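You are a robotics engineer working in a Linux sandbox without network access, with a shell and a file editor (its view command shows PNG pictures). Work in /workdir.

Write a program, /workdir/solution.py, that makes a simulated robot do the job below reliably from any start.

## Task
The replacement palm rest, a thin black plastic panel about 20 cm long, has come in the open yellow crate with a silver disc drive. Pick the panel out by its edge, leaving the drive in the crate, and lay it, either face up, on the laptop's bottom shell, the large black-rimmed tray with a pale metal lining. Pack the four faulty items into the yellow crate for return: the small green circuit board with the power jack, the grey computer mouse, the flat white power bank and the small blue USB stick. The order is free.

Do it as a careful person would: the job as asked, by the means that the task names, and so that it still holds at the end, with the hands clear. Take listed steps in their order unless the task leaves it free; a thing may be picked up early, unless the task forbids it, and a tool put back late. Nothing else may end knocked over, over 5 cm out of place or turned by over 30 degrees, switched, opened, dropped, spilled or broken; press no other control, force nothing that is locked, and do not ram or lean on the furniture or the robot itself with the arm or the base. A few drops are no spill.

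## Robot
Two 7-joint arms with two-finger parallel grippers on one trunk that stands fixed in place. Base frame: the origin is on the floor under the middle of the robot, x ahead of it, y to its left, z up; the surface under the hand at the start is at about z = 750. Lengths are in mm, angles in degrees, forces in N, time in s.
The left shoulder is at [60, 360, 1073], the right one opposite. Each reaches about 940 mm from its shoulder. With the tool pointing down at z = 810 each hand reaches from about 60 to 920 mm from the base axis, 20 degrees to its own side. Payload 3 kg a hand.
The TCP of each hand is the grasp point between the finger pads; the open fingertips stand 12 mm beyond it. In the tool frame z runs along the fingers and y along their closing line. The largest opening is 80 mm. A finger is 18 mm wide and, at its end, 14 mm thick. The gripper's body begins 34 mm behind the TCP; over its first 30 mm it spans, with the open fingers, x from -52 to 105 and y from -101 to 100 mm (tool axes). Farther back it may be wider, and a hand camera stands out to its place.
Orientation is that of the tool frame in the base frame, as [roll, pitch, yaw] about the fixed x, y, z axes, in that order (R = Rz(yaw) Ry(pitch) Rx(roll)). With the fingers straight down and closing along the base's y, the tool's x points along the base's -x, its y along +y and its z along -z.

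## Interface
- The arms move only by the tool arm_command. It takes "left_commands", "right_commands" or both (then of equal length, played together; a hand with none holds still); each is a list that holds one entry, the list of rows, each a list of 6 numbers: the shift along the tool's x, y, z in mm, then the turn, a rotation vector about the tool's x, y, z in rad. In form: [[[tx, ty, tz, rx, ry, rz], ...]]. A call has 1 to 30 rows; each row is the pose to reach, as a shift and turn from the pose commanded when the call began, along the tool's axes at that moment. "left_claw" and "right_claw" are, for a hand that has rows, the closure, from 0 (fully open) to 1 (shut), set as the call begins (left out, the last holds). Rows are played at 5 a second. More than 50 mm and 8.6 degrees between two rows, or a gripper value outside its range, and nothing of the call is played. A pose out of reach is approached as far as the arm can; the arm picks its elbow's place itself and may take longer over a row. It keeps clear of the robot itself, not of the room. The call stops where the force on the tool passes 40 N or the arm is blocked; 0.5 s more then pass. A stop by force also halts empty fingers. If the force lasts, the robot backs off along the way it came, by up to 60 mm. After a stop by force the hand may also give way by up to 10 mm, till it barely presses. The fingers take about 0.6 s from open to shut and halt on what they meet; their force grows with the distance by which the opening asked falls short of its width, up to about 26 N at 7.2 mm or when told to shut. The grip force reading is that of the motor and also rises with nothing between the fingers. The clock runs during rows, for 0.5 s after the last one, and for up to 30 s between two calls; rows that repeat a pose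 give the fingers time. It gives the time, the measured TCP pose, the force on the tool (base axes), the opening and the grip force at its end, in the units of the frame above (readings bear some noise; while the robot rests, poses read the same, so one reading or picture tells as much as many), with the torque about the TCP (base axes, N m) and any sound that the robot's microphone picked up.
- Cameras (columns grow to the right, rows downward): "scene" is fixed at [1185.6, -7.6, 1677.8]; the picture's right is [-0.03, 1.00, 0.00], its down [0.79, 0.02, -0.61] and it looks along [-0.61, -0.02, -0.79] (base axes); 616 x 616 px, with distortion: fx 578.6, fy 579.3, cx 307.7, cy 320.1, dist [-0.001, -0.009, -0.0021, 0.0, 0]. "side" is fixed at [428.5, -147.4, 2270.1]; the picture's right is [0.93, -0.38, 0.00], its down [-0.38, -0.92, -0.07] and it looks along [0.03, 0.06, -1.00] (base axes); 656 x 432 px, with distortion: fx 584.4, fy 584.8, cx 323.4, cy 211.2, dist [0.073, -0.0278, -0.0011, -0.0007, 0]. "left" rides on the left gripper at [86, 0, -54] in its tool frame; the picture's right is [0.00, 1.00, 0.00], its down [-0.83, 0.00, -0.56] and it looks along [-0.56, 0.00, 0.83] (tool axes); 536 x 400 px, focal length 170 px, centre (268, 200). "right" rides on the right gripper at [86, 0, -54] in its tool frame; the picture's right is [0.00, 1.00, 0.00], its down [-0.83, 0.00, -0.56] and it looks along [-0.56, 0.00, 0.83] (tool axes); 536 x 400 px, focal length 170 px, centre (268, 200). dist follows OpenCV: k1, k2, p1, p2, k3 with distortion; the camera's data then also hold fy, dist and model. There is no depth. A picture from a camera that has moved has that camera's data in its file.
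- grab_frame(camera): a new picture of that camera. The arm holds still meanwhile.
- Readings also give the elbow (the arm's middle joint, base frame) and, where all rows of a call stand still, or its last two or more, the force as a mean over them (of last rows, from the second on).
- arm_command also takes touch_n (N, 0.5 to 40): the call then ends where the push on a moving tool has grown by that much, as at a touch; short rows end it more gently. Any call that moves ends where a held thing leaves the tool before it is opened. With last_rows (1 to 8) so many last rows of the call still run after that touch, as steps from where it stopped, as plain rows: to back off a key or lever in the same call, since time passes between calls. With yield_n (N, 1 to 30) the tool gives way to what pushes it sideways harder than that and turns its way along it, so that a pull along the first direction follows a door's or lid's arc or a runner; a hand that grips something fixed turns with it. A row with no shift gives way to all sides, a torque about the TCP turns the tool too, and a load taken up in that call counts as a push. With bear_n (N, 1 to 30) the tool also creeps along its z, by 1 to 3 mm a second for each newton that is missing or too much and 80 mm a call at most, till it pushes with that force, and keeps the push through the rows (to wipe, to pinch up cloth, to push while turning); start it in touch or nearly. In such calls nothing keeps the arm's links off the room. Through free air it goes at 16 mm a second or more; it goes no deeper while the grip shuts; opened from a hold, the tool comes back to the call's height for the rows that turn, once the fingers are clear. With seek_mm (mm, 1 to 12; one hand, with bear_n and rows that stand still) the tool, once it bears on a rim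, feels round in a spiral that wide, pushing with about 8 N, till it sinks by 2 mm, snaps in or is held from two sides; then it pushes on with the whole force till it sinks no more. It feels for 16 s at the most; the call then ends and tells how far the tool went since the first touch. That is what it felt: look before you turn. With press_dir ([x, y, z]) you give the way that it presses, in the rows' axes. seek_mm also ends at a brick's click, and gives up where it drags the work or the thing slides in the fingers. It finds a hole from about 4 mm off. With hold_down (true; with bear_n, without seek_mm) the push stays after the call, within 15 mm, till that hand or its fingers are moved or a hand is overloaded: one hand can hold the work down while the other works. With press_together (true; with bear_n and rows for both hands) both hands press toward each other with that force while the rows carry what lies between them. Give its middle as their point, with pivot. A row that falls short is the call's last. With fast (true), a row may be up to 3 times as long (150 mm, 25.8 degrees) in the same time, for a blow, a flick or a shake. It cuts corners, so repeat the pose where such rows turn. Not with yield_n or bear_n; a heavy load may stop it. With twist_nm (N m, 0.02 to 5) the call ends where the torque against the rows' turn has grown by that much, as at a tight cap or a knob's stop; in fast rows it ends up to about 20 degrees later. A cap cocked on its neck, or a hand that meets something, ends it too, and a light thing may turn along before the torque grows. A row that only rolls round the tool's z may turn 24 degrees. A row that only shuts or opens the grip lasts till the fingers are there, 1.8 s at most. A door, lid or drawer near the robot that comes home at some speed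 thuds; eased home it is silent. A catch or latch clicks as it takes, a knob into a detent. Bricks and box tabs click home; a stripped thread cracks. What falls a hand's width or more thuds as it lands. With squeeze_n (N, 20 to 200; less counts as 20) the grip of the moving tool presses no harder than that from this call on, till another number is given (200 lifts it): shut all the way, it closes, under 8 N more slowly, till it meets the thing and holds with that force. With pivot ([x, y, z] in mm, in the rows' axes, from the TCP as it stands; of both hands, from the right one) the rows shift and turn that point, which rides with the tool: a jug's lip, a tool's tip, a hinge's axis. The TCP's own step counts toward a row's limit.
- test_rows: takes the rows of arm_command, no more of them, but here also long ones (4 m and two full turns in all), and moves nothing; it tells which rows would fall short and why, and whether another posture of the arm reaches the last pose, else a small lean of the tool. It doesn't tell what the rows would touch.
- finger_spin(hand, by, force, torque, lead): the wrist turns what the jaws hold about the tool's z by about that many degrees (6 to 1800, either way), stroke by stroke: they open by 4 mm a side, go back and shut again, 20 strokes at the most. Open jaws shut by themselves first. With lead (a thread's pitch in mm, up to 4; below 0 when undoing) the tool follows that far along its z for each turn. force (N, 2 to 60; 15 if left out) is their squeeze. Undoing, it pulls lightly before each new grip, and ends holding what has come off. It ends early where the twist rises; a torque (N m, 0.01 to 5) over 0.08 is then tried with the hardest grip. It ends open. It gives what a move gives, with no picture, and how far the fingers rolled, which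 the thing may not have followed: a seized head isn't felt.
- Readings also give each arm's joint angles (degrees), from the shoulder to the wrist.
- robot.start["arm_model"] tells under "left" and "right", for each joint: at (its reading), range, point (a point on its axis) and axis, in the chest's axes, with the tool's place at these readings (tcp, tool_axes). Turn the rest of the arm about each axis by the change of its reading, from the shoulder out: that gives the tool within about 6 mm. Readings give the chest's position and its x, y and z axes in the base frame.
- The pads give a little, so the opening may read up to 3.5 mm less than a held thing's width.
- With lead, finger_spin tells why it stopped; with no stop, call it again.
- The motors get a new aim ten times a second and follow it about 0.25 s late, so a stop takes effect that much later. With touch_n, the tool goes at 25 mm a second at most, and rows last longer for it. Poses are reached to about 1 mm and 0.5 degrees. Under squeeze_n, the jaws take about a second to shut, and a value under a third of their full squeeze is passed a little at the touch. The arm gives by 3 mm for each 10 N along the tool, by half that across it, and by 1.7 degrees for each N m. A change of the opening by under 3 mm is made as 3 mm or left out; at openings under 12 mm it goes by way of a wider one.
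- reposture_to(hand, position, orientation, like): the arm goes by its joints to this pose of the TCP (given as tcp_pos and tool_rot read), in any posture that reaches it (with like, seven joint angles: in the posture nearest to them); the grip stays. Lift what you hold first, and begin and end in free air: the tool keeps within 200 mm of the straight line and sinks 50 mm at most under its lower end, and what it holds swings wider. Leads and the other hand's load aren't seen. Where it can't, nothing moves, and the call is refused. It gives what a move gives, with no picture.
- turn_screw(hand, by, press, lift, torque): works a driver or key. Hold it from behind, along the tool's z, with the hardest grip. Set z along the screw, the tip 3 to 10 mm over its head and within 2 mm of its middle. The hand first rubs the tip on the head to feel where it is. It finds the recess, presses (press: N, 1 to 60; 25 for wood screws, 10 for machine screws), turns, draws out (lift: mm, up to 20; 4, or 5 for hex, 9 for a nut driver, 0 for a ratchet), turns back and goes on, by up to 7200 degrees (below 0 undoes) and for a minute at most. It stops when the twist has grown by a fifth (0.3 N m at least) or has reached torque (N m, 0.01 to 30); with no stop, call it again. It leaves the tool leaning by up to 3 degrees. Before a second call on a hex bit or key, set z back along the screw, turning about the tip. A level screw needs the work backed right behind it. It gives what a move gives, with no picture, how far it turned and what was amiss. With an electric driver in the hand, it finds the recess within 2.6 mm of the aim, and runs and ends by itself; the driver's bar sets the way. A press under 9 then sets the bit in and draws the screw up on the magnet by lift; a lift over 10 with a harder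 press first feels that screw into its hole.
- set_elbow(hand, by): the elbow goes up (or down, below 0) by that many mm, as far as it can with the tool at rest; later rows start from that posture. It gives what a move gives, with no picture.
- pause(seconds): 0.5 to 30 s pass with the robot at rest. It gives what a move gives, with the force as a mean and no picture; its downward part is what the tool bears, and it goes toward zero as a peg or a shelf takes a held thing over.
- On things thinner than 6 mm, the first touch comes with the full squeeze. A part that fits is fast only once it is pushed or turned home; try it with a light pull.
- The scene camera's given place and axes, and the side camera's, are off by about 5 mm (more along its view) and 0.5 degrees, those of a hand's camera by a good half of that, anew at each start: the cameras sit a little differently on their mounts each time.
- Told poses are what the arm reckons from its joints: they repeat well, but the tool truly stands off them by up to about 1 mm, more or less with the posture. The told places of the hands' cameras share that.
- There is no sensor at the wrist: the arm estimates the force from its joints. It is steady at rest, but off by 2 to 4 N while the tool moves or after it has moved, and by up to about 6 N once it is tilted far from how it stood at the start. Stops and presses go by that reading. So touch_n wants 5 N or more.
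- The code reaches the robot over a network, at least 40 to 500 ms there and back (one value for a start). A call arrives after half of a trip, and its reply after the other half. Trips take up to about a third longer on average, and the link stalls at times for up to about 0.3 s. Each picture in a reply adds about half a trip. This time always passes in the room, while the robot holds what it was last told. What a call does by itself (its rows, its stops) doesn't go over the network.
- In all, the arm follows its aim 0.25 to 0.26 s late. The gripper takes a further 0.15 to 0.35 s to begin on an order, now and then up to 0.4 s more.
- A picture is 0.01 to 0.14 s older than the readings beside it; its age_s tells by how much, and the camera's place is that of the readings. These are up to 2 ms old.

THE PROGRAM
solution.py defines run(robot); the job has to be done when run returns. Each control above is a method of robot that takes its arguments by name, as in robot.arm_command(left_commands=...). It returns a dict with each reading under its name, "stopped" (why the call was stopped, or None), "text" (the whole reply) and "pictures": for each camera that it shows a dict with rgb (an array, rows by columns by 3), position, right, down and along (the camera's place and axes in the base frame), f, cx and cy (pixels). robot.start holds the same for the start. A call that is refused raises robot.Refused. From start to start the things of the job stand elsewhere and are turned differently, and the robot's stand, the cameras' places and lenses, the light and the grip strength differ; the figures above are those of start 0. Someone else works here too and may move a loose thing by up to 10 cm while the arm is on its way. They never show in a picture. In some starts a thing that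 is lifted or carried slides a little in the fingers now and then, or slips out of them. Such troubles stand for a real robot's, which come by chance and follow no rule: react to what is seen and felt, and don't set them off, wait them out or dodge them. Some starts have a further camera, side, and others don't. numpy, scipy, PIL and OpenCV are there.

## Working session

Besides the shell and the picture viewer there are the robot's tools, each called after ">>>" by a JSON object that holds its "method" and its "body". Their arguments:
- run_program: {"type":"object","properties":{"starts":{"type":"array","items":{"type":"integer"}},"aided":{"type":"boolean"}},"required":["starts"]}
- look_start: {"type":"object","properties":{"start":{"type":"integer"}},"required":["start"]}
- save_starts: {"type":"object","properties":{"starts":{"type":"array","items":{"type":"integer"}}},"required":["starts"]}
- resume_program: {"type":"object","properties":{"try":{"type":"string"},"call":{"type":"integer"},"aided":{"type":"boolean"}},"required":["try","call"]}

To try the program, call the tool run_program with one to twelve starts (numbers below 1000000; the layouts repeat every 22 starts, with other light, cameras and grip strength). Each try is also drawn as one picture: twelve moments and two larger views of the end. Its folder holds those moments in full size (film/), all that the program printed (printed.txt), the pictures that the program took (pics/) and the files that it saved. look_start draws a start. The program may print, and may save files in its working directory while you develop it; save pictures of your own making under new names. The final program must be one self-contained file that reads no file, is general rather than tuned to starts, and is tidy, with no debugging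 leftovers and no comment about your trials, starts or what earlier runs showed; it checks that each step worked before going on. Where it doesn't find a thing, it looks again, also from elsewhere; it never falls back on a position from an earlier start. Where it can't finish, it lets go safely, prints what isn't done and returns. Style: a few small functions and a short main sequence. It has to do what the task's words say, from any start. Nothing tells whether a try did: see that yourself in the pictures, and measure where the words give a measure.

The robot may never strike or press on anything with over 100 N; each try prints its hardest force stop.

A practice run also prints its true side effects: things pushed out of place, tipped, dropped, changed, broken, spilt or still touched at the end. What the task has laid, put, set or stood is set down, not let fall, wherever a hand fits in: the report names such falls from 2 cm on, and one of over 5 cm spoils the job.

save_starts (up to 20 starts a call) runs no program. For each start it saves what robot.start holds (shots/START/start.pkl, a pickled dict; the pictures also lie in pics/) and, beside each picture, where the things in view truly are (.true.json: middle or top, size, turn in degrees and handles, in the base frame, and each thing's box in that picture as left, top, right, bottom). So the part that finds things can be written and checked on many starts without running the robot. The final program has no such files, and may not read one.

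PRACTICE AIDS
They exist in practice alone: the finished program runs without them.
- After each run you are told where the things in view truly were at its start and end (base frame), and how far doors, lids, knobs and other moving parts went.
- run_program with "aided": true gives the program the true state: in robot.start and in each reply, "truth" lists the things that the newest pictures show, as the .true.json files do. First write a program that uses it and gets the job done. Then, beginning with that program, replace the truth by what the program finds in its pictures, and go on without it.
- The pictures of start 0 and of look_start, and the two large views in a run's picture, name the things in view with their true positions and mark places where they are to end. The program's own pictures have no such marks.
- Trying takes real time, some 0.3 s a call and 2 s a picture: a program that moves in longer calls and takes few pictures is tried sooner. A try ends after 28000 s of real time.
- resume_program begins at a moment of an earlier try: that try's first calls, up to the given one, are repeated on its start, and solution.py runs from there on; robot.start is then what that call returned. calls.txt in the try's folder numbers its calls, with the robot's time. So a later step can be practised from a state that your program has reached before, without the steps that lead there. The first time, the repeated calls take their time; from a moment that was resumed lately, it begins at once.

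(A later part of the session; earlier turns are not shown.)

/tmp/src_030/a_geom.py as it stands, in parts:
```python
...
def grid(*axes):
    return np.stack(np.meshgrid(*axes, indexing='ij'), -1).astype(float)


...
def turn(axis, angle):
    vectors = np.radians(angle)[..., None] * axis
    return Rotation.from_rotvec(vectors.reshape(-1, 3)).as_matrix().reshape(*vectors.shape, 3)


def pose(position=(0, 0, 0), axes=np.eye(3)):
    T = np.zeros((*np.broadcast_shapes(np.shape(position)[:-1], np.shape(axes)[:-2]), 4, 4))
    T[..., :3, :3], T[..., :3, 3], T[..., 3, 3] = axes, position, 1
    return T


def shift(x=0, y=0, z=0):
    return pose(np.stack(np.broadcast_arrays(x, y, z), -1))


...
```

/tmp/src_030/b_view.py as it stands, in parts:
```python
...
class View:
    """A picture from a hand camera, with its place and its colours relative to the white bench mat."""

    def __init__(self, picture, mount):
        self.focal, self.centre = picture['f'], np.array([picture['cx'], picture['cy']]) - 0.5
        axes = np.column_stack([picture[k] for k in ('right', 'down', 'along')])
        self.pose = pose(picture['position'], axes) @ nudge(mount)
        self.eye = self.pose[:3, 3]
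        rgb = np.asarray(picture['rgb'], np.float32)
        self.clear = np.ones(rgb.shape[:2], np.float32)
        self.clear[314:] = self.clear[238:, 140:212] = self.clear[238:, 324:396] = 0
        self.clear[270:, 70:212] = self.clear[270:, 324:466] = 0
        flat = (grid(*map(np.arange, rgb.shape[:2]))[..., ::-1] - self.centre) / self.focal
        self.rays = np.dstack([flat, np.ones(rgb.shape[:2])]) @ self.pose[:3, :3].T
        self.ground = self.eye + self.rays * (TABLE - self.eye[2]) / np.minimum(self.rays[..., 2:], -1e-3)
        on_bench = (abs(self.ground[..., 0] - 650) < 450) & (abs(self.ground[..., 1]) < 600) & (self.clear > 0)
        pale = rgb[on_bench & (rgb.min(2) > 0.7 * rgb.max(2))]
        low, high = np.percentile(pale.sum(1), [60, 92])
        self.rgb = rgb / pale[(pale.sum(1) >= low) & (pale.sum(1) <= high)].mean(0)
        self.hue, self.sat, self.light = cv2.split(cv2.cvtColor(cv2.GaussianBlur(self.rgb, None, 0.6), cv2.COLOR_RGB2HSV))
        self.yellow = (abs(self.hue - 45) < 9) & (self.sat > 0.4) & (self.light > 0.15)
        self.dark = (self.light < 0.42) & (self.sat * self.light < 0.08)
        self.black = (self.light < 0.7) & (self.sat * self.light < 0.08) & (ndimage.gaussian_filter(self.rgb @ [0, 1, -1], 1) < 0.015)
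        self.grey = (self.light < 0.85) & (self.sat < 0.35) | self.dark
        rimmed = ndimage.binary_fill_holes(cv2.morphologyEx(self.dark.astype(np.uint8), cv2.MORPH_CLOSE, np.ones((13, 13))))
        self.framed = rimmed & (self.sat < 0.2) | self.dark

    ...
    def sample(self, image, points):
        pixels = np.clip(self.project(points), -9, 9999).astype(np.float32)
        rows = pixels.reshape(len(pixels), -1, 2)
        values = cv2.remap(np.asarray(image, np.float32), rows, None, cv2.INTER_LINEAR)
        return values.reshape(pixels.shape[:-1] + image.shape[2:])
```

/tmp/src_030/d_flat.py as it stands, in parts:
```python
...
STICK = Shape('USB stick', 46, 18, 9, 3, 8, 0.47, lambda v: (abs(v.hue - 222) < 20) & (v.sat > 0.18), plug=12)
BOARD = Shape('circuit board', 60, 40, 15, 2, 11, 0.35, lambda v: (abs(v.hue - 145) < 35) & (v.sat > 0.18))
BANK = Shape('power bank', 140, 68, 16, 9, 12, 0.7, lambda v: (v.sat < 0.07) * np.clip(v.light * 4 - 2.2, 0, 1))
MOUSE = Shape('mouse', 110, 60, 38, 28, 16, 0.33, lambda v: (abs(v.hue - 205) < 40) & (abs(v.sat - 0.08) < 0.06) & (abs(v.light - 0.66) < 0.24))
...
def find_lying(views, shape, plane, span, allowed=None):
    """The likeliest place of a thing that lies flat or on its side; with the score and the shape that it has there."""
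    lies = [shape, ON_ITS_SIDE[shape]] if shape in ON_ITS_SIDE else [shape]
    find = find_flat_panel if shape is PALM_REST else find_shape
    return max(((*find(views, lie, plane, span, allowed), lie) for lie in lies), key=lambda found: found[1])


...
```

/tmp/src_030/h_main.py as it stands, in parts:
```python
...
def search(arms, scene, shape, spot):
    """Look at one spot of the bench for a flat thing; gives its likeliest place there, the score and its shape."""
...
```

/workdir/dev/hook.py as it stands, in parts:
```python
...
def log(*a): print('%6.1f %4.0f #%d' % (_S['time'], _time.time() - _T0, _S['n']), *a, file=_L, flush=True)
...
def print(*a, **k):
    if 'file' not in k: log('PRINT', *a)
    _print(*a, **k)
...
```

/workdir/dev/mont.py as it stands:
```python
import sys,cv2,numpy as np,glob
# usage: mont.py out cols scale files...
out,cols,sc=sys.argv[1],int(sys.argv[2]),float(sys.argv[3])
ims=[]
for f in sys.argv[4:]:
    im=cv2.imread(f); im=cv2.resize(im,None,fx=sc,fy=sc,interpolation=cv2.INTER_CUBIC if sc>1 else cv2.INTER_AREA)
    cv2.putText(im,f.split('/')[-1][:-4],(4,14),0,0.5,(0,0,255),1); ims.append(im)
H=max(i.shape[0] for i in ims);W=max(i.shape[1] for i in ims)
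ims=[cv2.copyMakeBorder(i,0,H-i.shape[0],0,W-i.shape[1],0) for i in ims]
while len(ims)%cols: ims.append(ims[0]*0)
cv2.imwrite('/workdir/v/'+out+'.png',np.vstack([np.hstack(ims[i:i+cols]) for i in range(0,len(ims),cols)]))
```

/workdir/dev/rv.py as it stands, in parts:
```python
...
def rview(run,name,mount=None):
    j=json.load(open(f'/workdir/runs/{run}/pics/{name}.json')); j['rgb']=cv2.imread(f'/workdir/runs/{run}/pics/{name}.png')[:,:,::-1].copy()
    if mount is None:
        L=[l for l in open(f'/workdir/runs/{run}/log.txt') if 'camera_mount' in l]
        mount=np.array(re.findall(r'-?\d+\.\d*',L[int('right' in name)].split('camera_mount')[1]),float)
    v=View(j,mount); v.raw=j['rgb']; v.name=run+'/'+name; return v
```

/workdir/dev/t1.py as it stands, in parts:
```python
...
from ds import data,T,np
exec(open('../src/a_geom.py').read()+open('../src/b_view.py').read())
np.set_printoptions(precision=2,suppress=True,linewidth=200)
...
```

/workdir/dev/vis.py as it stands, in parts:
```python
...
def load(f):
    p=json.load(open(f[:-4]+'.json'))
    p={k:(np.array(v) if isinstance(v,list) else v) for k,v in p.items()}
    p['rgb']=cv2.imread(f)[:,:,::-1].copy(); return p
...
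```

View /workdir/v/a.png

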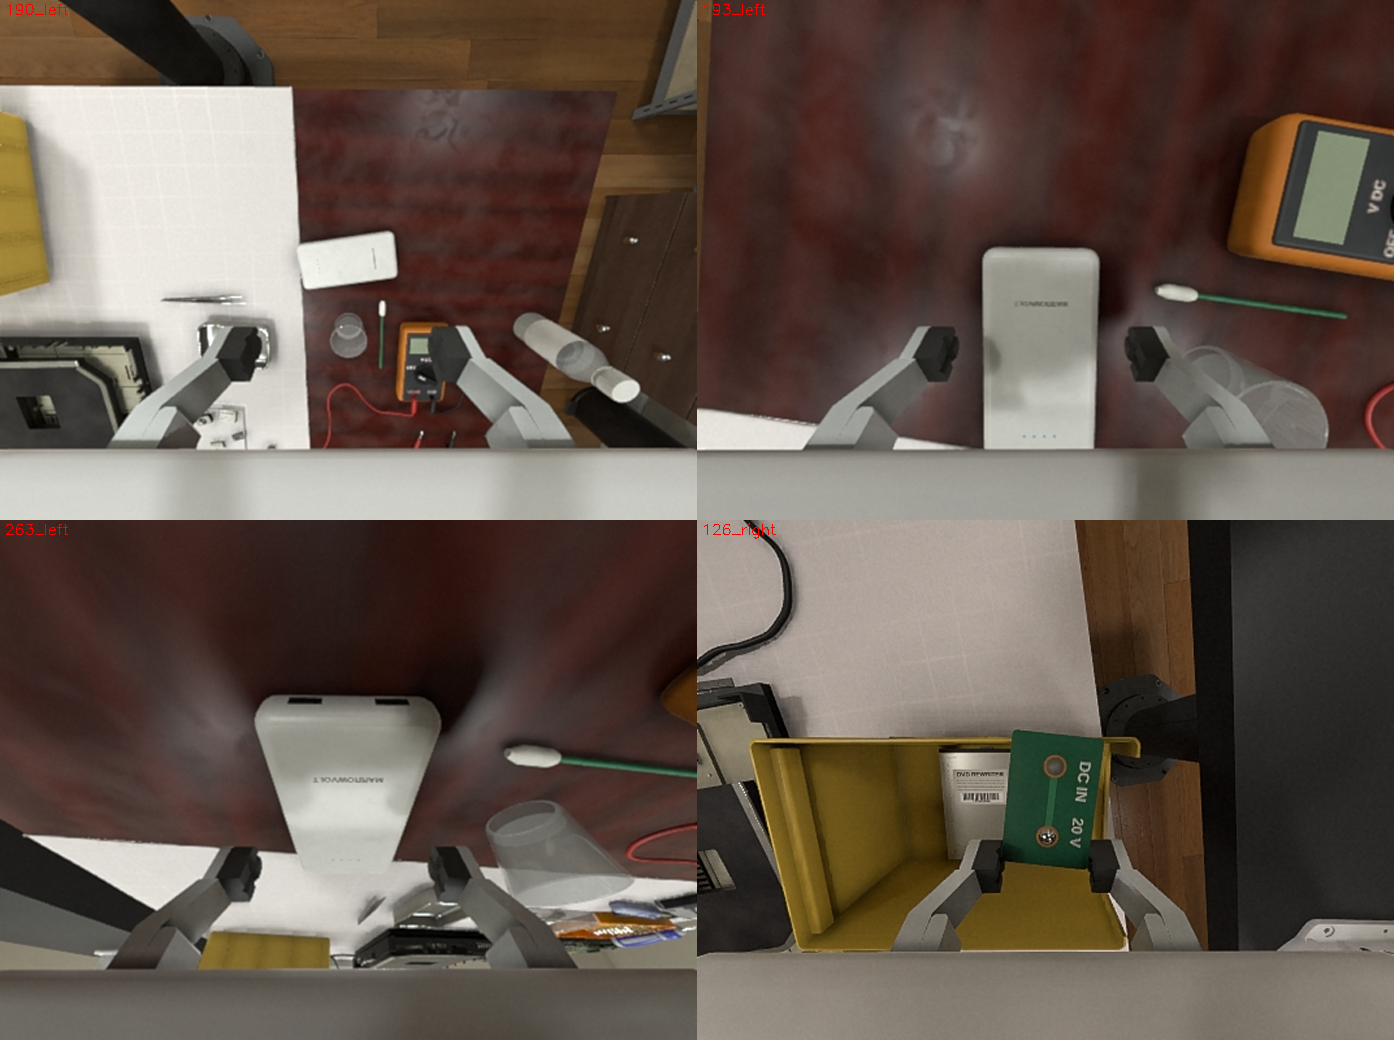

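```bash
cd /workdir; dev/lg 030_start75 | grep -v -e ' arm [lr] ' -e ' rep ' | cut -c1-170 | sed -n '12,140p'
```

```text
 65.4 91 #35 find_shape ('drive', ([455.9, -59.1, 884. , 7.1]), 0.96, ([456, -58, 890], -173, 0), 'pic', 12)
 65.4 156 #35 best_ways (3831, 108, ((36.5), 15.4, 'left'))
 112.8 192 #41 INHAND palm rest [-2. -1.2 82.2] tilt 0
 118.2 203 #42 truth moved disc drive [456, -58, 890] -> [478, -56, 919] 149.0 1
 123.4 211 #43 truth moved palm rest [486, -53, 910] -> [498, -69, 892] 104.0 11
 123.4 211 #43 truth moved disc drive [478, -56, 919] -> [488, -67, 900] 111.0 11
 128.6 220 #44 truth moved palm rest [498, -69, 892] -> [455, -90, 848] 94.0 56
 128.6 220 #44 truth moved parts bin [445, -106, 812] -> [440, -105, 812] -176.0 0
 128.6 220 #44 truth moved disc drive [488, -67, 900] -> [415, -98, 811] 94.0 53
 133.8 227 #45 truth moved disc drive [415, -98, 811] -> [441, -96, 760] 94.0 0
 133.8 227 #45 take_panel (([-15. , 81.3]), ([ 0.2, -1. ]))
 140.5 239 #48 truth moved palm rest [836, 15, 1063] -> [836, 17, 872] -180.0 30
 143.3 243 #49 truth moved palm rest [836, 17, 872] -> [836, 16, 828] -180.0 27
 143.3 243 #49 INHAND palm rest [-2.3 -4.5 82.2] tilt 27
 145.9 246 #50 truth moved palm rest [836, 16, 828] -> [836, 24, 811] -180.0 17
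 150.1 253 #51 truth moved palm rest [836, 24, 811] -> [836, 30, 801] -180.0 10
 154.3 257 #52 truth moved palm rest [836, 30, 801] -> [836, 26, 789] -179.0 7
 157.9 262 #55 find_flat_panel (([838., 15., 779., 93.]), 0.76, ([836, 26, 789], -179, 7), 'pic', 13)
 177.3 281 #64 find_crate (([ 440.6, -106.1, 750. , 0. , 0. , -175.9]), (45.0), ([440, -105, 812], -176, 0))
 180.3 284 #66 find_shape ('drive', ([441.8, -96. , 754. , -85.9]), 0.87, ([441, -96, 760], 94, 0), 'pic', 17)
 180.3 284 #66 find_shape ('drive', ([ 440. , -98.2, 770. , -176.9]), 0.73, ([441, -96, 760], 94, 0), 'pic', 17)
 180.3 284 #66 find_shape ('drive', ([ 443.5, -104.9, 790. , -175.9]), 0.5, ([441, -96, 760], 94, 0), 'pic', 17)
 180.3 284 #66 see_packed ('drive', True)
 192.1 294 #70 find_shape ('USB stick', ([478.3, 159.1, 750. , 20. ]), 0.82, ([486, 163, 754], 20, 0), 'pic', 18)
 192.1 294 #70 find_shape ('USB stick', ([487.4, 162.6, 750. , 24. ]), 0.61, ([486, 163, 754], 20, 0), 'pic', 18)
 192.1 296 #70 best_ways (560, 45, ((14.1), 12.1, 'left'))
 198.7 303 #73 find_shape ('USB stick', ([478.7, 158.1, 750. , 20. ]), 0.84, ([486, 163, 754], 20, 0), 'pic', 19)
 206.0 308 #76 INHAND usb stick [-8.1 0.1 9.6] tilt 0
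 206.0 308 #76 pick ('left', 18, ([ -2.9, 0.1, -16.4, 0.1, 15. , 0.3]))
 210.6 316 #78 fit_crate [ 0.8 0.7 0. 0. 0. -0.5] 45.0 [ 439.8 -106.9 -176.4] ([440, -105, 812], -176, 0)
 217.0 325 #79 truth moved usb stick [416, -44, 907] -> [414, -42, 780] 4.0 5
 217.0 325 #79 INHAND usb stick [-8.2 0.2 12.7] tilt 5
 219.4 328 #80 truth moved usb stick [414, -42, 780] -> [414, -42, 771] 4.0 0
 227.7 337 #85 find_shape ('USB stick', ([ 407. , -43.4, 754. , -174.9]), 0.83, ([414, -42, 771], 4, 0), 'pic', 21)
 227.7 337 #85 find_shape ('USB stick', ([405.9, -42.5, 754. , 1.1]), 0.48, ([414, -42, 771], 4, 0), 'pic', 21)
 227.7 337 #85 find_shape ('USB stick', ([ 406.1, -45.5, 770. , -173.9]), 0.78, ([414, -42, 771], 4, 0), 'pic', 21)
 227.7 337 #85 find_shape ('USB stick', ([407. , -44.5, 770. , 1.1]), 0.48, ([414, -42, 771], 4, 0), 'pic', 21)
 227.7 338 #85 find_shape ('USB stick', ([ 402.3, -47.7, 790. , -173.9]), 0.68, ([414, -42, 771], 4, 0), 'pic', 21)
 227.7 338 #85 find_shape ('USB stick', ([ 407.3, -47.4, 790. , -179.9]), 0.45, ([414, -42, 771], 4, 0), 'pic', 21)
 227.7 338 #85 see_packed ('USB stick', True)
 232.2 343 #87 find_shape ('circuit board', ([397.5, 214.9, 750. , 28. ]), 0.94, ([398, 216, 757], -152, 0), 'pic', 22)
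 232.2 346 #87 best_ways (880, 28, ((22.8), 17.7, 'right'))
 250.2 366 #92 find_shape ('circuit board', ([399.7, 214.9, 750. , 28. ]), 0.92, ([398, 216, 757], -152, 0), 'pic', 23)
 258.5 372 #95 INHAND power jack board [-7.9 0.1 7.6] tilt 0
 258.5 372 #95 pick ('right', 40, ([ 4.3, -0.8, -16.4, -0.2, 15.1, 0. ]))
 263.3 378 #96 truth moved power jack board [399, 215, 757] -> [405, -49, 903] -176.0 3
 263.3 378 #97 fit_crate [-0.1 0.3 0. 0. 0. -0.5] 44.6 [ 440.7 -106.4 -176.4] ([440, -105, 812], -176, 0)
 269.4 386 #98 truth moved power jack board [404, -49, 903] -> [405, -49, 787] -176.0 3
 271.6 389 #99 truth moved power jack board [405, -49, 787] -> [405, -49, 783] -175.0 0
 279.1 396 #104 find_shape ('circuit board', ([ 405.3, -48.5, 754. , -174.9]), 0.66, ([405, -49, 783], -175, 0), 'pic', 25)
 279.1 396 #104 find_shape ('circuit board', ([ 405.5, -50.5, 770. , -174.9]), 0.77, ([405, -49, 783], -175, 0), 'pic', 25)
 279.1 396 #104 find_shape ('circuit board', ([ 403.6, -52.7, 790. , -173.9]), 0.71, ([405, -49, 783], -175, 0), 'pic', 25)
 279.1 396 #104 see_packed ('circuit board', True)
 288.8 403 #108 find_shape ('power bank', ([440.1, 451.9, 750. , 5. ]), 0.98, ([441, 454, 757], -85, 0), 'pic', 26)
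 288.8 405 #108 best_ways (180, 21, ((37.3), 23.2, 'left'))
 300.9 414 #113 find_shape ('power bank', ([440. , 452.9, 750. , 5. ]), 0.76, ([441, 454, 757], -85, 0), 'pic', 27)
 305.9 418 #115 INHAND power bank [-1. -0.2 11.8] tilt 0
 305.9 418 #115 pick ('left', 68, ([ -6. , 0.3, -17.7, 0.4, 30. , 0.1]))
 307.6 419 #116 PRINT Setback: the left arm was stopped: row 4 (left hand): the held thing left the tool; the commanded pose is now the measured one
 316.6 426 #122 find_shape ('power bank', ([441.1, 448.9, 750. , 3. ]), 0.98, ([442, 450, 757], -88, 0), 'pic', 28)
 316.6 427 #122 best_ways (180, 15, ((26.8), 23.2, 'left'))
 322.1 431 #125 find_shape ('power bank', ([441.1, 448.9, 750. , 3. ]), 0.75, ([442, 450, 757], -88, 0), 'pic', 29)
 327.1 436 #127 INHAND power bank [-1. -0.3 11.8] tilt 0
 327.1 436 #127 pick ('left', 68, ([ -5.9, 0.3, -17.7, -0.1, 29.9, 0.1]))
 331.1 443 #128 truth moved power bank [442, 449, 757] -> [457, 184, 867] -87.0 16
 334.9 449 #130 fit_crate [ 1.5 0.4 0. 0. 0. -0.2] 47.0 [ 439.1 -106.6 -176. ] ([440, -105, 812], -176, 0)
 342.6 459 #131 truth moved power bank [436, -107, 942] -> [437, -107, 796] -86.0 16
 343.6 462 #132 truth moved power bank [437, -107, 796] -> [437, -108, 793] -86.0 16
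 345.8 466 #133 truth moved power bank [437, -108, 793] -> [439, -108, 782] -86.0 6
 353.6 473 #138 find_shape ('power bank', ([ 447.9, -110.6, 754. , -175.9]), 0.65, ([439, -108, 782], -86, 6), 'pic', 31)
 353.6 473 #138 find_shape ('power bank', ([ 441.8, -109.1, 770. , -175.9]), 0.66, ([439, -108, 782], -86, 6), 'pic', 31)
 353.6 473 #138 find_shape ('power bank', ([ 435.5, -105.5, 790. , -178.9]), 0.45, ([439, -108, 782], -86, 6), 'pic', 31)
 353.6 473 #138 see_packed ('power bank', True)
 364.9 487 #142 find_shape ('mouse', ([ 437.2, -337.2, 750. , 113. ]), 0.77, ([436, -336, 769], 24, 0), 'pic', 32)
 364.9 487 #142 find_shape ('mouse', ([ 448.7, -338.5, 750. , 113. ]), 0.37, ([436, -336, 769], 24, 0), 'pic', 32)
 364.9 488 #142 best_ways (300, 53, ((30.9), 18.1, 'right'))
 372.0 494 #145 find_shape ('mouse', ([ 436.7, -336.3, 750. , 116. ]), 0.64, ([436, -336, 769], 24, 0), 'pic', 33)
 377.9 501 #147 truth moved computer mouse [436, -336, 769] -> [439, -336, 769] 28.0 4
 377.9 501 #147 INHAND computer mouse [-3.6 0.9 -3.1] tilt 4
 377.9 501 #147 pick ('right', 60, ([ -4.4, -0.5, -16.9, -22.4, 1.6, 168.3]))
 382.5 509 #149 fit_crate [ 0.8 0. 0. 0. 0. -1.3] 18.3 [ 439.8 -106.2 -177.1] ([438, -105, 812], -176, 0)
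 388.2 516 #150 truth moved computer mouse [437, -106, 916] -> [436, -107, 812] 89.0 4
 390.4 518 #151 truth moved computer mouse [436, -107, 812] -> [435, -109, 808] 89.0 6
 397.6 527 #156 find_shape ('mouse', ([ 436.3, -104.3, 754. , 3.1]), 0.13, ([435, -109, 808], 89, 6), 'pic', 35)
 397.6 527 #156 find_shape ('mouse', ([436.8, -92.3, 754. , -5.9]), 0.18, ([435, -109, 808], 89, 6), 'pic', 35)
 397.6 527 #156 find_shape ('mouse', ([ 434.5, -105.6, 770. , -172.9]), 0.14, ([435, -109, 808], 89, 6), 'pic', 35)
 397.6 527 #156 find_shape ('mouse', ([450.5, -90.6, 770. , 3.1]), 0.16, ([435, -109, 808], 89, 6), 'pic', 35)
 397.6 527 #156 find_shape ('mouse', ([ 436.3, -107.1, 790. , -2.9]), 0.13, ([435, -109, 808], 89, 6), 'pic', 35)
 397.6 527 #156 find_shape ('mouse', ([ 442.6, -92. , 790. , -174.9]), 0.17, ([435, -109, 808], 89, 6), 'pic', 35)
 397.6 527 #156 see_packed ('mouse', False)
 397.6 527 #156 PRINT Setback: the mouse is not seen in the crate
 408.9 539 #164 find_crate (([ 439.1, -106.1, 750. , 0. , 0. , -176. ]), (46.0), ([438, -105, 812], -176, 0))
 420.4 549 #168 find_shape ('mouse', ([ 509.9, -111.1, 750. , 168. ]), 0.03, ([435, -109, 808], 89, 6), 'pic', 39)
 420.4 549 #168 find_shape ('mouse', ([ 525.9, -113.1, 750. , 174. ]), 0.01, ([435, -109, 808], 89, 6), 'pic', 39)
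 432.4 560 #172 find_shape ('mouse', ([508. , -94.1, 750. , 15. ]), 0.09, ([435, -109, 808], 89, 6), 'pic', 40)
 432.4 560 #172 find_shape ('mouse', ([ 515.6, -124.6, 750. , 153. ]), 0.03, ([435, -109, 808], 89, 6), 'pic', 40)
 435.8 563 #174 find_shape ('mouse', ([ 805., -201., 750., 1.]), 0.01, ([435, -109, 808], 89, 6), 'pic', 41)
 435.8 563 #174 find_shape ('mouse', ([ 798., -200., 750., 0.]), 0.01, ([435, -109, 808], 89, 6), 'pic', 41)
 446.6 572 #178 find_shape ('mouse', ([629.1, 227. , 750. , 60. ]), 0, ([435, -109, 808], 89, 6), 'pic', 42)
 446.6 572 #178 find_shape ('mouse', ([623.1, 219.8, 750. , 58. ]), 0, ([435, -109, 808], 89, 6), 'pic', 42)
 456.1 581 #182 find_shape ('mouse', ([ 227.1, -469.9, 750. , 178. ]), 0, ([435, -109, 808], 89, 6), 'pic', 43)
 456.1 581 #182 find_shape ('mouse', ([ 349.3, -386.7, 750. , 80. ]), 0, ([435, -109, 808], 89, 6), 'pic', 43)
 465.5 590 #186 find_shape ('mouse', ([806.9, 80.9, 750. , 17. ]), 0.21, ([435, -109, 808], 89, 6), 'pic', 44)
 465.5 590 #186 find_shape ('mouse', ([809.9, 91.5, 750. , 16. ]), 0.16, ([435, -109, 808], 89, 6), 'pic', 44)
 467.9 593 #188 find_shape ('mouse', ([723.9, 275.7, 750. , 79. ]), 0.01, ([435, -109, 808], 89, 6), 'pic', 45)
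 467.9 593 #188 find_shape ('mouse', ([707.9, 46.9, 750. , 90. ]), 0.01, ([435, -109, 808], 89, 6), 'pic', 45)
 479.6 606 #192 find_shape ('mouse', ([ 719.3, -276.9, 750. , 19. ]), 0.01, ([435, -109, 808], 89, 6), 'pic', 46)
 479.6 606 #192 find_shape ('mouse', ([ 706.8, -247.1, 750. , 16. ]), 0.02, ([435, -109, 808], 89, 6), 'pic', 46)
 489.1 617 #196 find_shape ('mouse', ([626.3, 378.3, 750. , 179. ]), 0, ([435, -109, 808], 89, 6), 'pic', 47)
 489.1 617 #196 find_shape ('mouse', ([210.7, 259. , 750. , 45. ]), 0, ([435, -109, 808], 89, 6), 'pic', 47)
 492.4 623 #198 find_shape ('mouse', ([695.9, 458.5, 750. , 60. ]), 0.03, ([435, -109, 808], 89, 6), 'pic', 48)
 492.4 623 #198 find_shape ('mouse', ([718.8, 496.6, 750. , 35. ]), 0.02, ([435, -109, 808], 89, 6), 'pic', 48)
 497.5 628 #200 find_shape ('mouse', ([ 440.4, -111. , 754. , -176. ]), 0.28, ([435, -109, 808], 89, 6), 'pic', 49)
 497.5 628 #200 find_shape ('mouse', ([442. , -96.5, 754. , -8. ]), 0.28, ([435, -109, 808], 89, 6), 'pic', 49)
 497.5 628 #200 find_shape ('mouse', ([ 434.3, -109.4, 770. , -178. ]), 0.27, ([435, -109, 808], 89, 6), 'pic', 49)
 497.5 628 #200 find_shape ('mouse', ([450. , -91.6, 770. , 3. ]), 0.27, ([435, -109, 808], 89, 6), 'pic', 49)
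 497.5 628 #200 find_shape ('mouse', ([ 434.9, -105.1, 790. , 3. ]), 0.25, ([435, -109, 808], 89, 6), 'pic', 49)
 497.5 628 #200 find_shape ('mouse', ([442. , -92.7, 790. , 4. ]), 0.25, ([435, -109, 808], 89, 6), 'pic', 49)
 497.5 628 #200 see_packed ('mouse', True)
```

```bash
cd /workdir; cat dev/rv.py dev/env.py; for r in runs/02[789]_* runs/030_*; do grep -h -B7 "see_packed" $r/log.txt | awk -v r=$r '/find_shape/{ if (match($0,/\]\), [0-9.]+,/)) { s=substr($0,RSTART+4,RLENGTH-5)+0; if (s>m) m=s}; p=$NF} /see_packed/{ printf "%s %s %s %s %.2f pic %s\n", r, $5,$6,$7,m,p; m=0}'; done | sed 's/runs.//' | sort -k2,2 -k5,5 | awk '{print}' | grep -v -e "'drive'" | sed "s/[(',)]//g" | awk '{k=$2; printf "%s:%s:%s  ", $1,$(NF-2),$NF; if (k!=last) print "\n<<<" k; last=k}'
```

```text
from env import *
import json,re
def rview(run,name,mount=None):
    j=json.load(open(f'/workdir/runs/{run}/pics/{name}.json')); j['rgb']=cv2.imread(f'/workdir/runs/{run}/pics/{name}.png')[:,:,::-1].copy()
    if mount is None:
        L=[l for l in open(f'/workdir/runs/{run}/log.txt') if 'camera_mount' in l]
        mount=np.array(re.findall(r'-?\d+\.\d*',L[int('right' in name)].split('camera_mount')[1]),float)
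    v=View(j,mount); v.raw=j['rgb']; v.name=run+'/'+name; return v
import sys,time,pickle,glob
from ds import data,T,sheet,boxsegs
import os
for f in sorted(glob.glob('/workdir/src/*.py')): exec(compile(open(f).read(),f,'exec'))
np.set_printoptions(precision=2,suppress=True,linewidth=200)
HANDS=("left","right"); inverse=inv
def views(D):
    m={h:camera_mount([v for v in D['views'] if v['hand']==h][:4]) for h in HANDS}
    V=[]
    for v in D['views']:
        w=View(v,m[v['hand']]); w.tag=v['tag']; w.hand=v['hand']; w.raw=v['rgb']; V.append(w)
    return V
def draw(v,items,c,r=100,s=3):
    u=v.project(np.asarray(c,float)).round(); M=np.array([[s,0,-(u[0]-r)*s],[0,s,-(u[1]-r)*s]],float)
    im=cv2.warpAffine(np.clip(v.rgb*210,0,255).astype(np.uint8),M,(2*r*s,2*r*s),flags=cv2.INTER_CUBIC)
    for pts,col in items:
        p=(v.project(pts)-u+r)*s; h=cv2.convexHull(p.astype(np.float32))
        cv2.polylines(im,[(h*16).astype(np.int32)],True,col,1,cv2.LINE_AA,4)
    return im
def shellT(t): return pose([*t['laptop bottom shell']['centre'][:2],785],turn(Z,90))
028_start85:0.17:97  
<<<USB
028_start85:0.20:123  028_start85:0.20:149  028_start85:0.20:162  028_start85:0.21:110  028_start85:0.25:136  028_start85:0.27:84  028_start86:0.72:21  028_start83:0.76:38  029_start80:0.76:21  030_start66:0.77:21  028_start78:0.78:28  027_start67:0.79:23  027_start69:0.79:26  029_start105:0.79:21  029_start99:0.79:28  030_start71:0.79:21  030_start74:0.79:25  030_start87:0.79:21  029_start100:0.80:23  029_start107:0.80:31  028_start81:0.81:31  029_start75:0.81:137  027_start77:0.82:40  028_start82:0.82:31  030_start72:0.82:21  027_start70:0.83:26  030_start75:0.83:21  027_start68:0.84:26  027_start76:0.84:23  030_start72:0.05:25  
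<<<circuit
029_start99:0.20:32  029_start99:0.20:45  029_start99:0.24:58  030_start71:0.45:25  029_start105:0.47:25  028_start85:0.49:166  030_start72:0.51:38  029_start107:0.53:35  028_start83:0.56:53  028_start81:0.65:35  027_start68:0.66:30  030_start74:0.68:29  027_start70:0.71:30  028_start86:0.75:25  029_start80:0.76:25  027_start69:0.77:30  030_start75:0.77:25  027_start67:0.78:29  030_start87:0.78:25  027_start77:0.80:49  028_start82:0.80:35  029_start100:0.80:27  029_start75:0.81:141  030_start66:0.81:25  027_start76:0.82:32  028_start78:0.82:32  027_start67:0.66:37  
<<<mouse
027_start68:0.63:38  027_start69:0.58:38  027_start70:0.68:43  027_start76:0.55:40  027_start77:0.73:57  028_start78:0.71:40  028_start81:0.66:43  028_start82:0.64:50  028_start83:0.33:67  028_start86:0.58:48  029_start100:0.61:38  029_start105:0.51:33  029_start107:0.67:43  029_start75:0.55:150  029_start80:0.62:33  029_start99:0.63:66  030_start66:0.65:33  030_start71:0.57:33  030_start72:0.64:65  030_start74:0.56:37  030_start75:0.18:35  030_start75:0.28:49  030_start87:0.67:33  028_start85:0.64:182  
<<<power
030_start75:0.66:31  027_start76:0.70:36  028_start82:0.71:44  028_start86:0.74:44  029_start75:0.77:145  027_start67:0.86:33  027_start68:0.89:34  028_start81:0.92:39  029_start107:0.93:39  027_start70:0.95:39  029_start100:0.96:31  029_start80:0.96:29  030_start74:0.96:33  027_start69:0.97:34  028_start78:0.97:36  028_start83:0.97:63  029_start105:0.97:29  030_start71:0.97:29  030_start72:0.97:61  027_start77:0.98:53  029_start99:0.98:62  030_start66:0.98:29  030_start87:0.98:29  
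```

```bash
cd /workdir; cat > dev/pn <<'E'
#!/bin/bash
# pn RUN N -> path of the Nth grabbed picture
ls /workdir/runs/$1/pics/*.png | grep -v '/000_' | sed -n "$2p"
E
chmod +x dev/pn; python dev/mont.py a 3 0.9 $(dev/pn 030_start75 35) $(dev/pn 030_start75 49) $(dev/pn 028_start83 67) $(dev/pn 030_start72 25) $(dev/pn 029_start99 32) $(dev/pn 028_start85 97)
```

```text
(no output)
```

View /workdir/v/a.png

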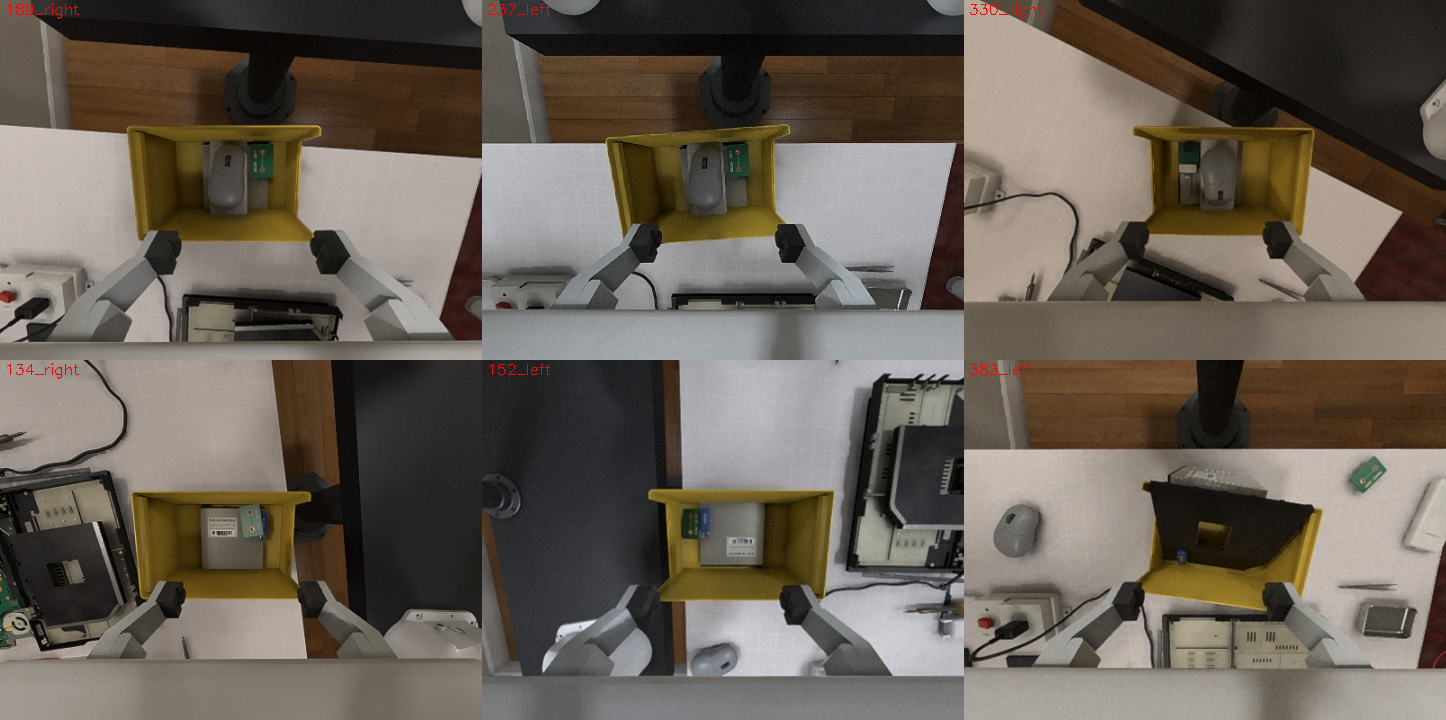

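```bash
cd /workdir/dev; cat > t30.py <<'E'
from rv import *
import copy
def shade(v,lo):
    w=copy.copy(v); grey=(v.sat<0.22)&(v.light>lo)
    w.hue,w.sat,w.light=(np.where(grey,a,b) for a,b in ((205,v.hue),(0.04,v.sat),(0.85,v.light))); return w
for run in sorted(os.listdir('/workdir/runs')):
    if not re.match('02[789]|030',run) or run=='028_start85': continue
    pics=sorted(p[:-4] for p in os.listdir(f'/workdir/runs/{run}/pics') if p.endswith('png') and not p.startswith('000'))
    crate=None;out=[]
    for l in open(f'/workdir/runs/{run}/log.txt'):
        m=re.search(r'(find_crate|fit_crate).*\(\[([\d.]+), ([-\d.]+), 812.0\], ([-\d.]+)',l)
        if m: crate=pose([float(m[2]),float(m[3]),750],turn(Z,float(m[4])))
        m=re.search(r"'pic', (\d+)",l)
        if m: pic=int(m[1])
        m=re.search(r"see_packed \('([a-zA-Z ]+)'",l)
        if m and m[1] in('circuit board','power bank','mouse'):
            v=rview(run,pics[pic-1]); w=shade(v,0.2)
            sc=lambda s,v: max(find_lying([v],s,crate@shift(z=z),(50,100))[1] for z in (4,20,40))
            out.append('%s: B%.2f M%.2f'%(m[1][:5],sc(BANK,w),sc(MOUSE,w)))
    print(run,' | '.join(out),flush=True)
E
time python t30.py
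```

```text
027_start67 circu: B0.06 M0.08 | power: B0.95 M0.71 | mouse: B0.87 M0.75
027_start68 circu: B0.61 M0.44 | power: B0.96 M0.69 | mouse: B0.85 M0.66
027_start69 circu: B0.64 M0.57 | power: B0.97 M0.63 | mouse: B0.82 M0.57
027_start70 circu: B0.58 M0.56 | power: B0.94 M0.68 | mouse: B0.74 M0.73
027_start76 circu: B0.09 M0.08 | power: B0.97 M0.66 | mouse: B0.79 M0.69
027_start77 circu: B0.58 M0.52 | power: B0.98 M0.63 | mouse: B0.91 M0.73
028_start78 circu: B0.65 M0.58 | power: B0.97 M0.80 | mouse: B0.89 M0.71
028_start81 circu: B0.16 M0.10 | power: B0.97 M0.64 | mouse: B0.92 M0.62
028_start82 circu: B0.14 M0.07 | power: B0.95 M0.67 | mouse: B0.88 M0.70
028_start83 circu: B0.52 M0.41 | power: B0.97 M0.63 | mouse: B0.87 M0.53
028_start86 circu: B0.57 M0.44 | power: B0.96 M0.64 | mouse: B0.88 M0.61
029_start100 circu: B0.69 M0.55 | power: B0.96 M0.58 | mouse: B0.78 M0.62
029_start105 circu: B0.63 M0.43 | power: B0.97 M0.64 | mouse: B0.84 M0.54
029_start107 circu: B0.18 M0.09 | power: B0.93 M0.71 | mouse: B0.87 M0.67
029_start75 circu: B0.52 M0.53 | power: B0.92 M0.72 | mouse: B0.81 M0.64
029_start80 circu: B0.66 M0.60 | power: B0.96 M0.66 | mouse: B0.83 M0.62
029_start99 circu: B0.59 M0.58 | circu: B0.64 M0.63 | circu: B0.66 M0.63 | power: B0.98 M0.62 | mouse: B0.83 M0.68
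030_start66 circu: B0.54 M0.49 | power: B0.98 M0.66 | mouse: B0.86 M0.77
030_start71 circu: B0.60 M0.49 | power: B0.96 M0.65 | mouse: B0.88 M0.65
030_start72 circu: B0.73 M0.65 | circu: B0.66 M0.59 | power: B0.97 M0.64 | mouse: B0.89 M0.64
030_start74 circu: B0.54 M0.46 | power: B0.96 M0.61 | mouse: B0.81 M0.58
030_start75 circu: B0.64 M0.58 | power: B0.96 M0.65 | mouse: B0.81 M0.61 | mouse: B0.75 M0.55
030_start87 circu: B0.69 M0.60 | power: B0.98 M0.65 | mouse: B0.90 M0.67
real	1m23.100s
user	1m22.355s
sys	0m0.160s
```

```bash
cd /workdir/dev; cat > t31.py <<'E'
from rv import *
for run in sorted(os.listdir('/workdir/runs')):
    if not re.match('02[789]|030',run) or run=='028_start85': continue
    pics=sorted(p[:-4] for p in os.listdir(f'/workdir/runs/{run}/pics') if p.endswith('png') and not p.startswith('000'))
    out=[]
    for l in open(f'/workdir/runs/{run}/log.txt'):
        m=re.search(r"\(\[([\d.]+), ([-\d.]+), ([\d.]+)\], ([-\d.]+).*'pic', (\d+)",l)
        if m: pic=int(m[5]); c=np.array(m.groups()[:3],float)
        m=re.search(r"see_packed \('([a-zA-Z ]+)'",l)
        if m and m[1] in('drive','power bank','mouse'):
            v=rview(run,pics[pic-1]); P=c+grid(range(-20,21,4),range(-20,21,4),[8]).reshape(-1,3)
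            rgb=np.median(v.sample(v.rgb,P),0); out.append('%s L%.2f b-r %+.2f'%(m[1][:5],rgb.max(),(rgb[2]-rgb[0])/rgb.max()))
    print(run,' | '.join(out),flush=True)
E
time python t31.py
```

```text
027_start67 drive L0.93 b-r -0.01 | power L0.74 b-r -0.08 | mouse L0.49 b-r -0.02
027_start68 drive L0.51 b-r -0.12 | power L0.78 b-r -0.07 | mouse L0.47 b-r +0.01
027_start69 drive L0.59 b-r -0.12 | power L1.09 b-r -0.02 | mouse L0.57 b-r +0.02
027_start70 drive L0.55 b-r -0.12 | power L1.01 b-r -0.00 | mouse L0.68 b-r +0.04
027_start76 drive L1.00 b-r -0.01 | power L0.87 b-r -0.04 | mouse L0.51 b-r +0.03
027_start77 drive L0.64 b-r -0.13 | power L1.00 b-r -0.02 | mouse L0.60 b-r +0.03
028_start78 drive L0.52 b-r -0.29 | power L0.92 b-r -0.04 | mouse L0.54 b-r +0.02
028_start81 drive L0.57 b-r -0.28 | power L0.95 b-r -0.03 | mouse L0.70 b-r +0.03
028_start82 drive L0.50 b-r -0.18 | power L0.89 b-r -0.02 | mouse L0.52 b-r +0.04
028_start83 drive L0.55 b-r -0.14 | power L1.06 b-r -0.02 | mouse L0.45 b-r -0.00
028_start86 drive L0.55 b-r -0.13 | power L0.90 b-r -0.04 | mouse L0.51 b-r +0.01
029_start100 drive L0.59 b-r -0.13 | power L0.92 b-r -0.03 | mouse L0.62 b-r +0.03
029_start105 drive L0.60 b-r -0.11 | power L1.08 b-r -0.02 | mouse L0.51 b-r +0.04
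029_start107 drive L0.55 b-r -0.14 | power L1.16 b-r -0.01 | mouse L0.51 b-r -0.00
029_start75 drive L0.67 b-r -0.10 | power L0.85 b-r -0.03 | mouse L0.54 b-r +0.04
029_start80 drive L0.59 b-r -0.13 | power L0.86 b-r -0.02 | mouse L0.58 b-r +0.04
029_start99 drive L0.61 b-r -0.11 | power L0.88 b-r -0.04 | mouse L0.52 b-r +0.02
030_start66 drive L0.66 b-r -0.10 | power L1.15 b-r -0.01 | mouse L0.47 b-r +0.01
030_start71 drive L0.53 b-r -0.14 | power L1.04 b-r -0.02 | mouse L0.47 b-r +0.02
030_start72 drive L0.76 b-r -0.07 | power L1.10 b-r -0.01 | mouse L0.72 b-r +0.04
030_start74 drive L0.55 b-r -0.10 | power L0.96 b-r -0.02 | mouse L0.51 b-r +0.04
030_start75 drive L0.44 b-r -0.17 | power L0.76 b-r -0.08 | mouse L0.40 b-r -0.02 | mouse L0.42 b-r -0.00
030_start87 drive L0.57 b-r -0.10 | power L0.95 b-r -0.03 | mouse L0.53 b-r +0.03
real	0m4.248s
user	0m4.222s
sys	0m0.183s
```

```bash
cd /workdir; python - <<'E'
import re
p='src/b_view.py'; s=open(p).read()
s=s.replace('''    """A picture from a hand camera, with its place and its colours relative to the white bench mat."""

    def __init__(self, picture, mount):''','''    """A picture from a hand camera, with its place and its colours relative to the white bench mat, or to that in some shade."""

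    def __init__(self, picture, mount, shade=1):''')
s=s.replace("self.rgb = rgb / pale[(pale.sum(1) >= low) & (pale.sum(1) <= high)].mean(0)","self.rgb = rgb / np.float32(shade * pale[(pale.sum(1) >= low) & (pale.sum(1) <= high)].mean(0))")
open(p,'w').write(s)
p='dev/rv.py'; s=open(p).read()
s=s.replace("mount=None):","mount=None,shade=1):").replace("View(j,mount)","View(j,mount,shade)")
open(p,'w').write(s)
p='dev/t30.py'; s=open(p).read()
s=s.replace("v=rview(run,pics[pic-1]); w=shade(v,0.2)","w=rview(run,pics[pic-1],shade=np.array([0.86,0.84,0.80]))")
s=s.replace("in('circuit board','power bank','mouse')","in('USB stick','circuit board','power bank','mouse')")
s=s.replace("out.append('%s: B%.2f M%.2f'%(m[1][:5],sc(BANK,w),sc(MOUSE,w)))","out.append('%s: '%m[1][:3]+' '.join('%s%.2f'%(s.name[0],sc(s,w)) for s in {'U':(STICK,BOARD),'c':(BOARD,BANK,MOUSE),'p':(BANK,MOUSE),'m':(MOUSE,)}[m[1][0]]))")
open(p,'w').write(s)
E
cd dev; time python t30.py
```

```text
027_start67 USB: U0.80 c0.00 | cir: c0.82 p0.06 m0.02 | pow: p0.95 m0.01 | mou: m0.69
027_start68 USB: U0.84 c0.00 | cir: c0.71 p0.11 m0.03 | pow: p0.96 m0.06 | mou: m0.67
027_start69 USB: U0.79 c0.00 | cir: c0.81 p0.35 m0.02 | pow: p0.97 m0.02 | mou: m0.59
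027_start70 USB: U0.85 c0.00 | cir: c0.73 p0.29 m0.06 | pow: p0.95 m0.12 | mou: m0.65
027_start76 USB: U0.85 c0.00 | cir: c0.82 p0.08 m0.02 | pow: p0.79 m0.04 | mou: m0.59
027_start77 USB: U0.83 c0.00 | cir: c0.83 p0.24 m0.03 | pow: p0.98 m0.20 | mou: m0.65
028_start78 USB: U0.78 c0.00 | cir: c0.83 p0.36 m0.02 | pow: p0.97 m0.01 | mou: m0.71
028_start81 USB: U0.82 c0.00 | cir: c0.75 p0.14 m0.01 | pow: p0.93 m0.00 | mou: m0.47
028_start82 USB: U0.83 c0.00 | cir: c0.86 p0.13 m0.02 | pow: p0.78 m0.03 | mou: m0.66
028_start83 USB: U0.77 c0.00 | cir: c0.58 p0.14 m0.02 | pow: p0.97 m0.06 | mou: m0.50
028_start86 USB: U0.73 c0.00 | cir: c0.80 p0.14 m0.01 | pow: p0.84 m0.00 | mou: m0.60
029_start100 USB: U0.81 c0.00 | cir: c0.81 p0.26 m0.02 | pow: p0.96 m0.05 | mou: m0.64
029_start105 USB: U0.80 c0.00 | cir: c0.50 p0.26 m0.04 | pow: p0.97 m0.13 | mou: m0.54
029_start107 USB: U0.81 c0.00 | cir: c0.60 p0.18 m0.02 | pow: p0.93 m0.03 | mou: m0.52
029_start75 USB: U0.82 c0.00 | cir: c0.82 p0.25 m0.01 | pow: p0.92 m0.12 | mou: m0.53
029_start80 USB: U0.77 c0.00 | cir: c0.82 p0.44 m0.16 | pow: p0.96 m0.21 | mou: m0.64
029_start99 USB: U0.81 c0.00 | cir: c0.33 p0.51 m0.04 | cir: c0.33 p0.64 m0.05 | cir: c0.38 p0.66 m0.07 | pow: p0.98 m0.02 | mou: m0.58
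030_start66 USB: U0.79 c0.00 | cir: c0.82 p0.32 m0.04 | pow: p0.98 m0.20 | mou: m0.72
030_start71 USB: U0.80 c0.00 | cir: c0.52 p0.12 m0.11 | pow: p0.97 m0.13 | mou: m0.64
030_start72 USB: U0.83 c0.00 | cir: c0.50 p0.45 m0.02 | cir: c0.62 p0.66 m0.01 | pow: p0.97 m0.02 | mou: m0.58
030_start74 USB: U0.80 c0.00 | cir: c0.72 p0.21 m0.02 | pow: p0.96 m0.04 | mou: m0.60
030_start75 USB: U0.84 c0.00 | cir: c0.80 p0.22 m0.01 | pow: p0.81 m0.00 | mou: m0.46 | mou: m0.44
030_start87 USB: U0.81 c0.00 | cir: c0.82 p0.69 m0.05 | pow: p0.98 m0.13 | mou: m0.68
real	1m40.489s
user	1m38.800s
sys	0m0.222s
```

```bash
cd /workdir; python - <<'E'
import json,glob,collections,numpy as np
D=collections.defaultdict(list)
for s in range(22):
    T={}
    for f in glob.glob(f'shots/{s}/pics/*.true.json')+glob.glob(f'shots/{s}/*.true.json'):
        j=json.load(open(f))
        for t in (j if isinstance(j,list) else j.get('things',[])): T[t['name']]=t
    c=np.array(T['laptop bottom shell']['centre'])
    for n,t in T.items():
        if 'centre' in t: D[n].append((np.array(t['centre'])-[c[0],c[1],0],t.get('size')))
for n,l in sorted(D.items(),key=lambda x:x[1][0][0][0]):
    P=np.array([p for p,_ in l]); print(n,len(l),P.min(0),P.max(0) if np.ptp(P,axis=0).max()>3 else '',l[0][1])
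E
```

```text
power jack board 22 [-442.   99.  757.] [-194.  361.  757.] [60.0, 40.0, 15.0]
disc drive tray 20 [-422. -119.  755.] [-369.  113.  889.] None
computer mouse 22 [-403. -505.  769.] [-238. -237.  769.] [63.0, 112.0, 38.0]
disc drive 20 [-422. -113.  756.] [-364.  124.  890.] [128.0, 126.0, 13.0]
palm rest 22 [-399.  -70.  832.] [-363.  -23.  881.] [178.0, 204.0, 13.0]
disc drive eject button 6 [-354. -106.  890.]  None
parts bin 22 [-386. -134.  812.] [-283.   69.  812.] [150.0, 235.0, 125.0]
power bank 22 [-426.  269.  757.] [-240.  538.  758.] [68.0, 140.0, 16.0]
usb stick 22 [-411.   61.  754.] [-217.  400.  754.] [58.0, 18.0, 9.0]
tweezers leg 19 [-179.  270.  754.]  None
tweezers 19 [-173.  273.  754.]  [128.0, 8.0, 8.0]
small plastic cup 11 [-131.  497.  772.]  [52.0, 51.0, 45.0]
soldering iron plug 13 [-116. -453.  807.]  [34.0, 22.0, 62.0]
bench socket switch 2 [-116. -531.  789.]  None
foam swab 2 [-113.  551.  753.]  [8.0, 9.0, 124.0]
steel parts dish 15 [-101.  317.  759.]  [110.0, 75.0, 18.0]
multimeter dial 1 [-62. 617. 783.]  None
laptop bottom shell 22 [  0.   0. 775.]  [337.0, 237.0, 19.0]
soldering iron cord 14 [   1. -260.  777.]  None
laptop display 5 [ 15. -14. 758.]  [337.0, 248.0, 16.0]
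modem card 3 [ 47. 282. 754.]  [34.0, 26.0, 3.0]
laptop speaker 1 [ 52. 241. 756.]  [28.0, 18.0, 7.0]
display hinge rail 3 [  60. -198.  754.]  [260.0, 16.0, 8.0]
copper braid coil 2 [ 112. -216.  752.]  [16.0, 16.0, 5.0]
white aerial wire 1 [127. -73. 762.]  None
```

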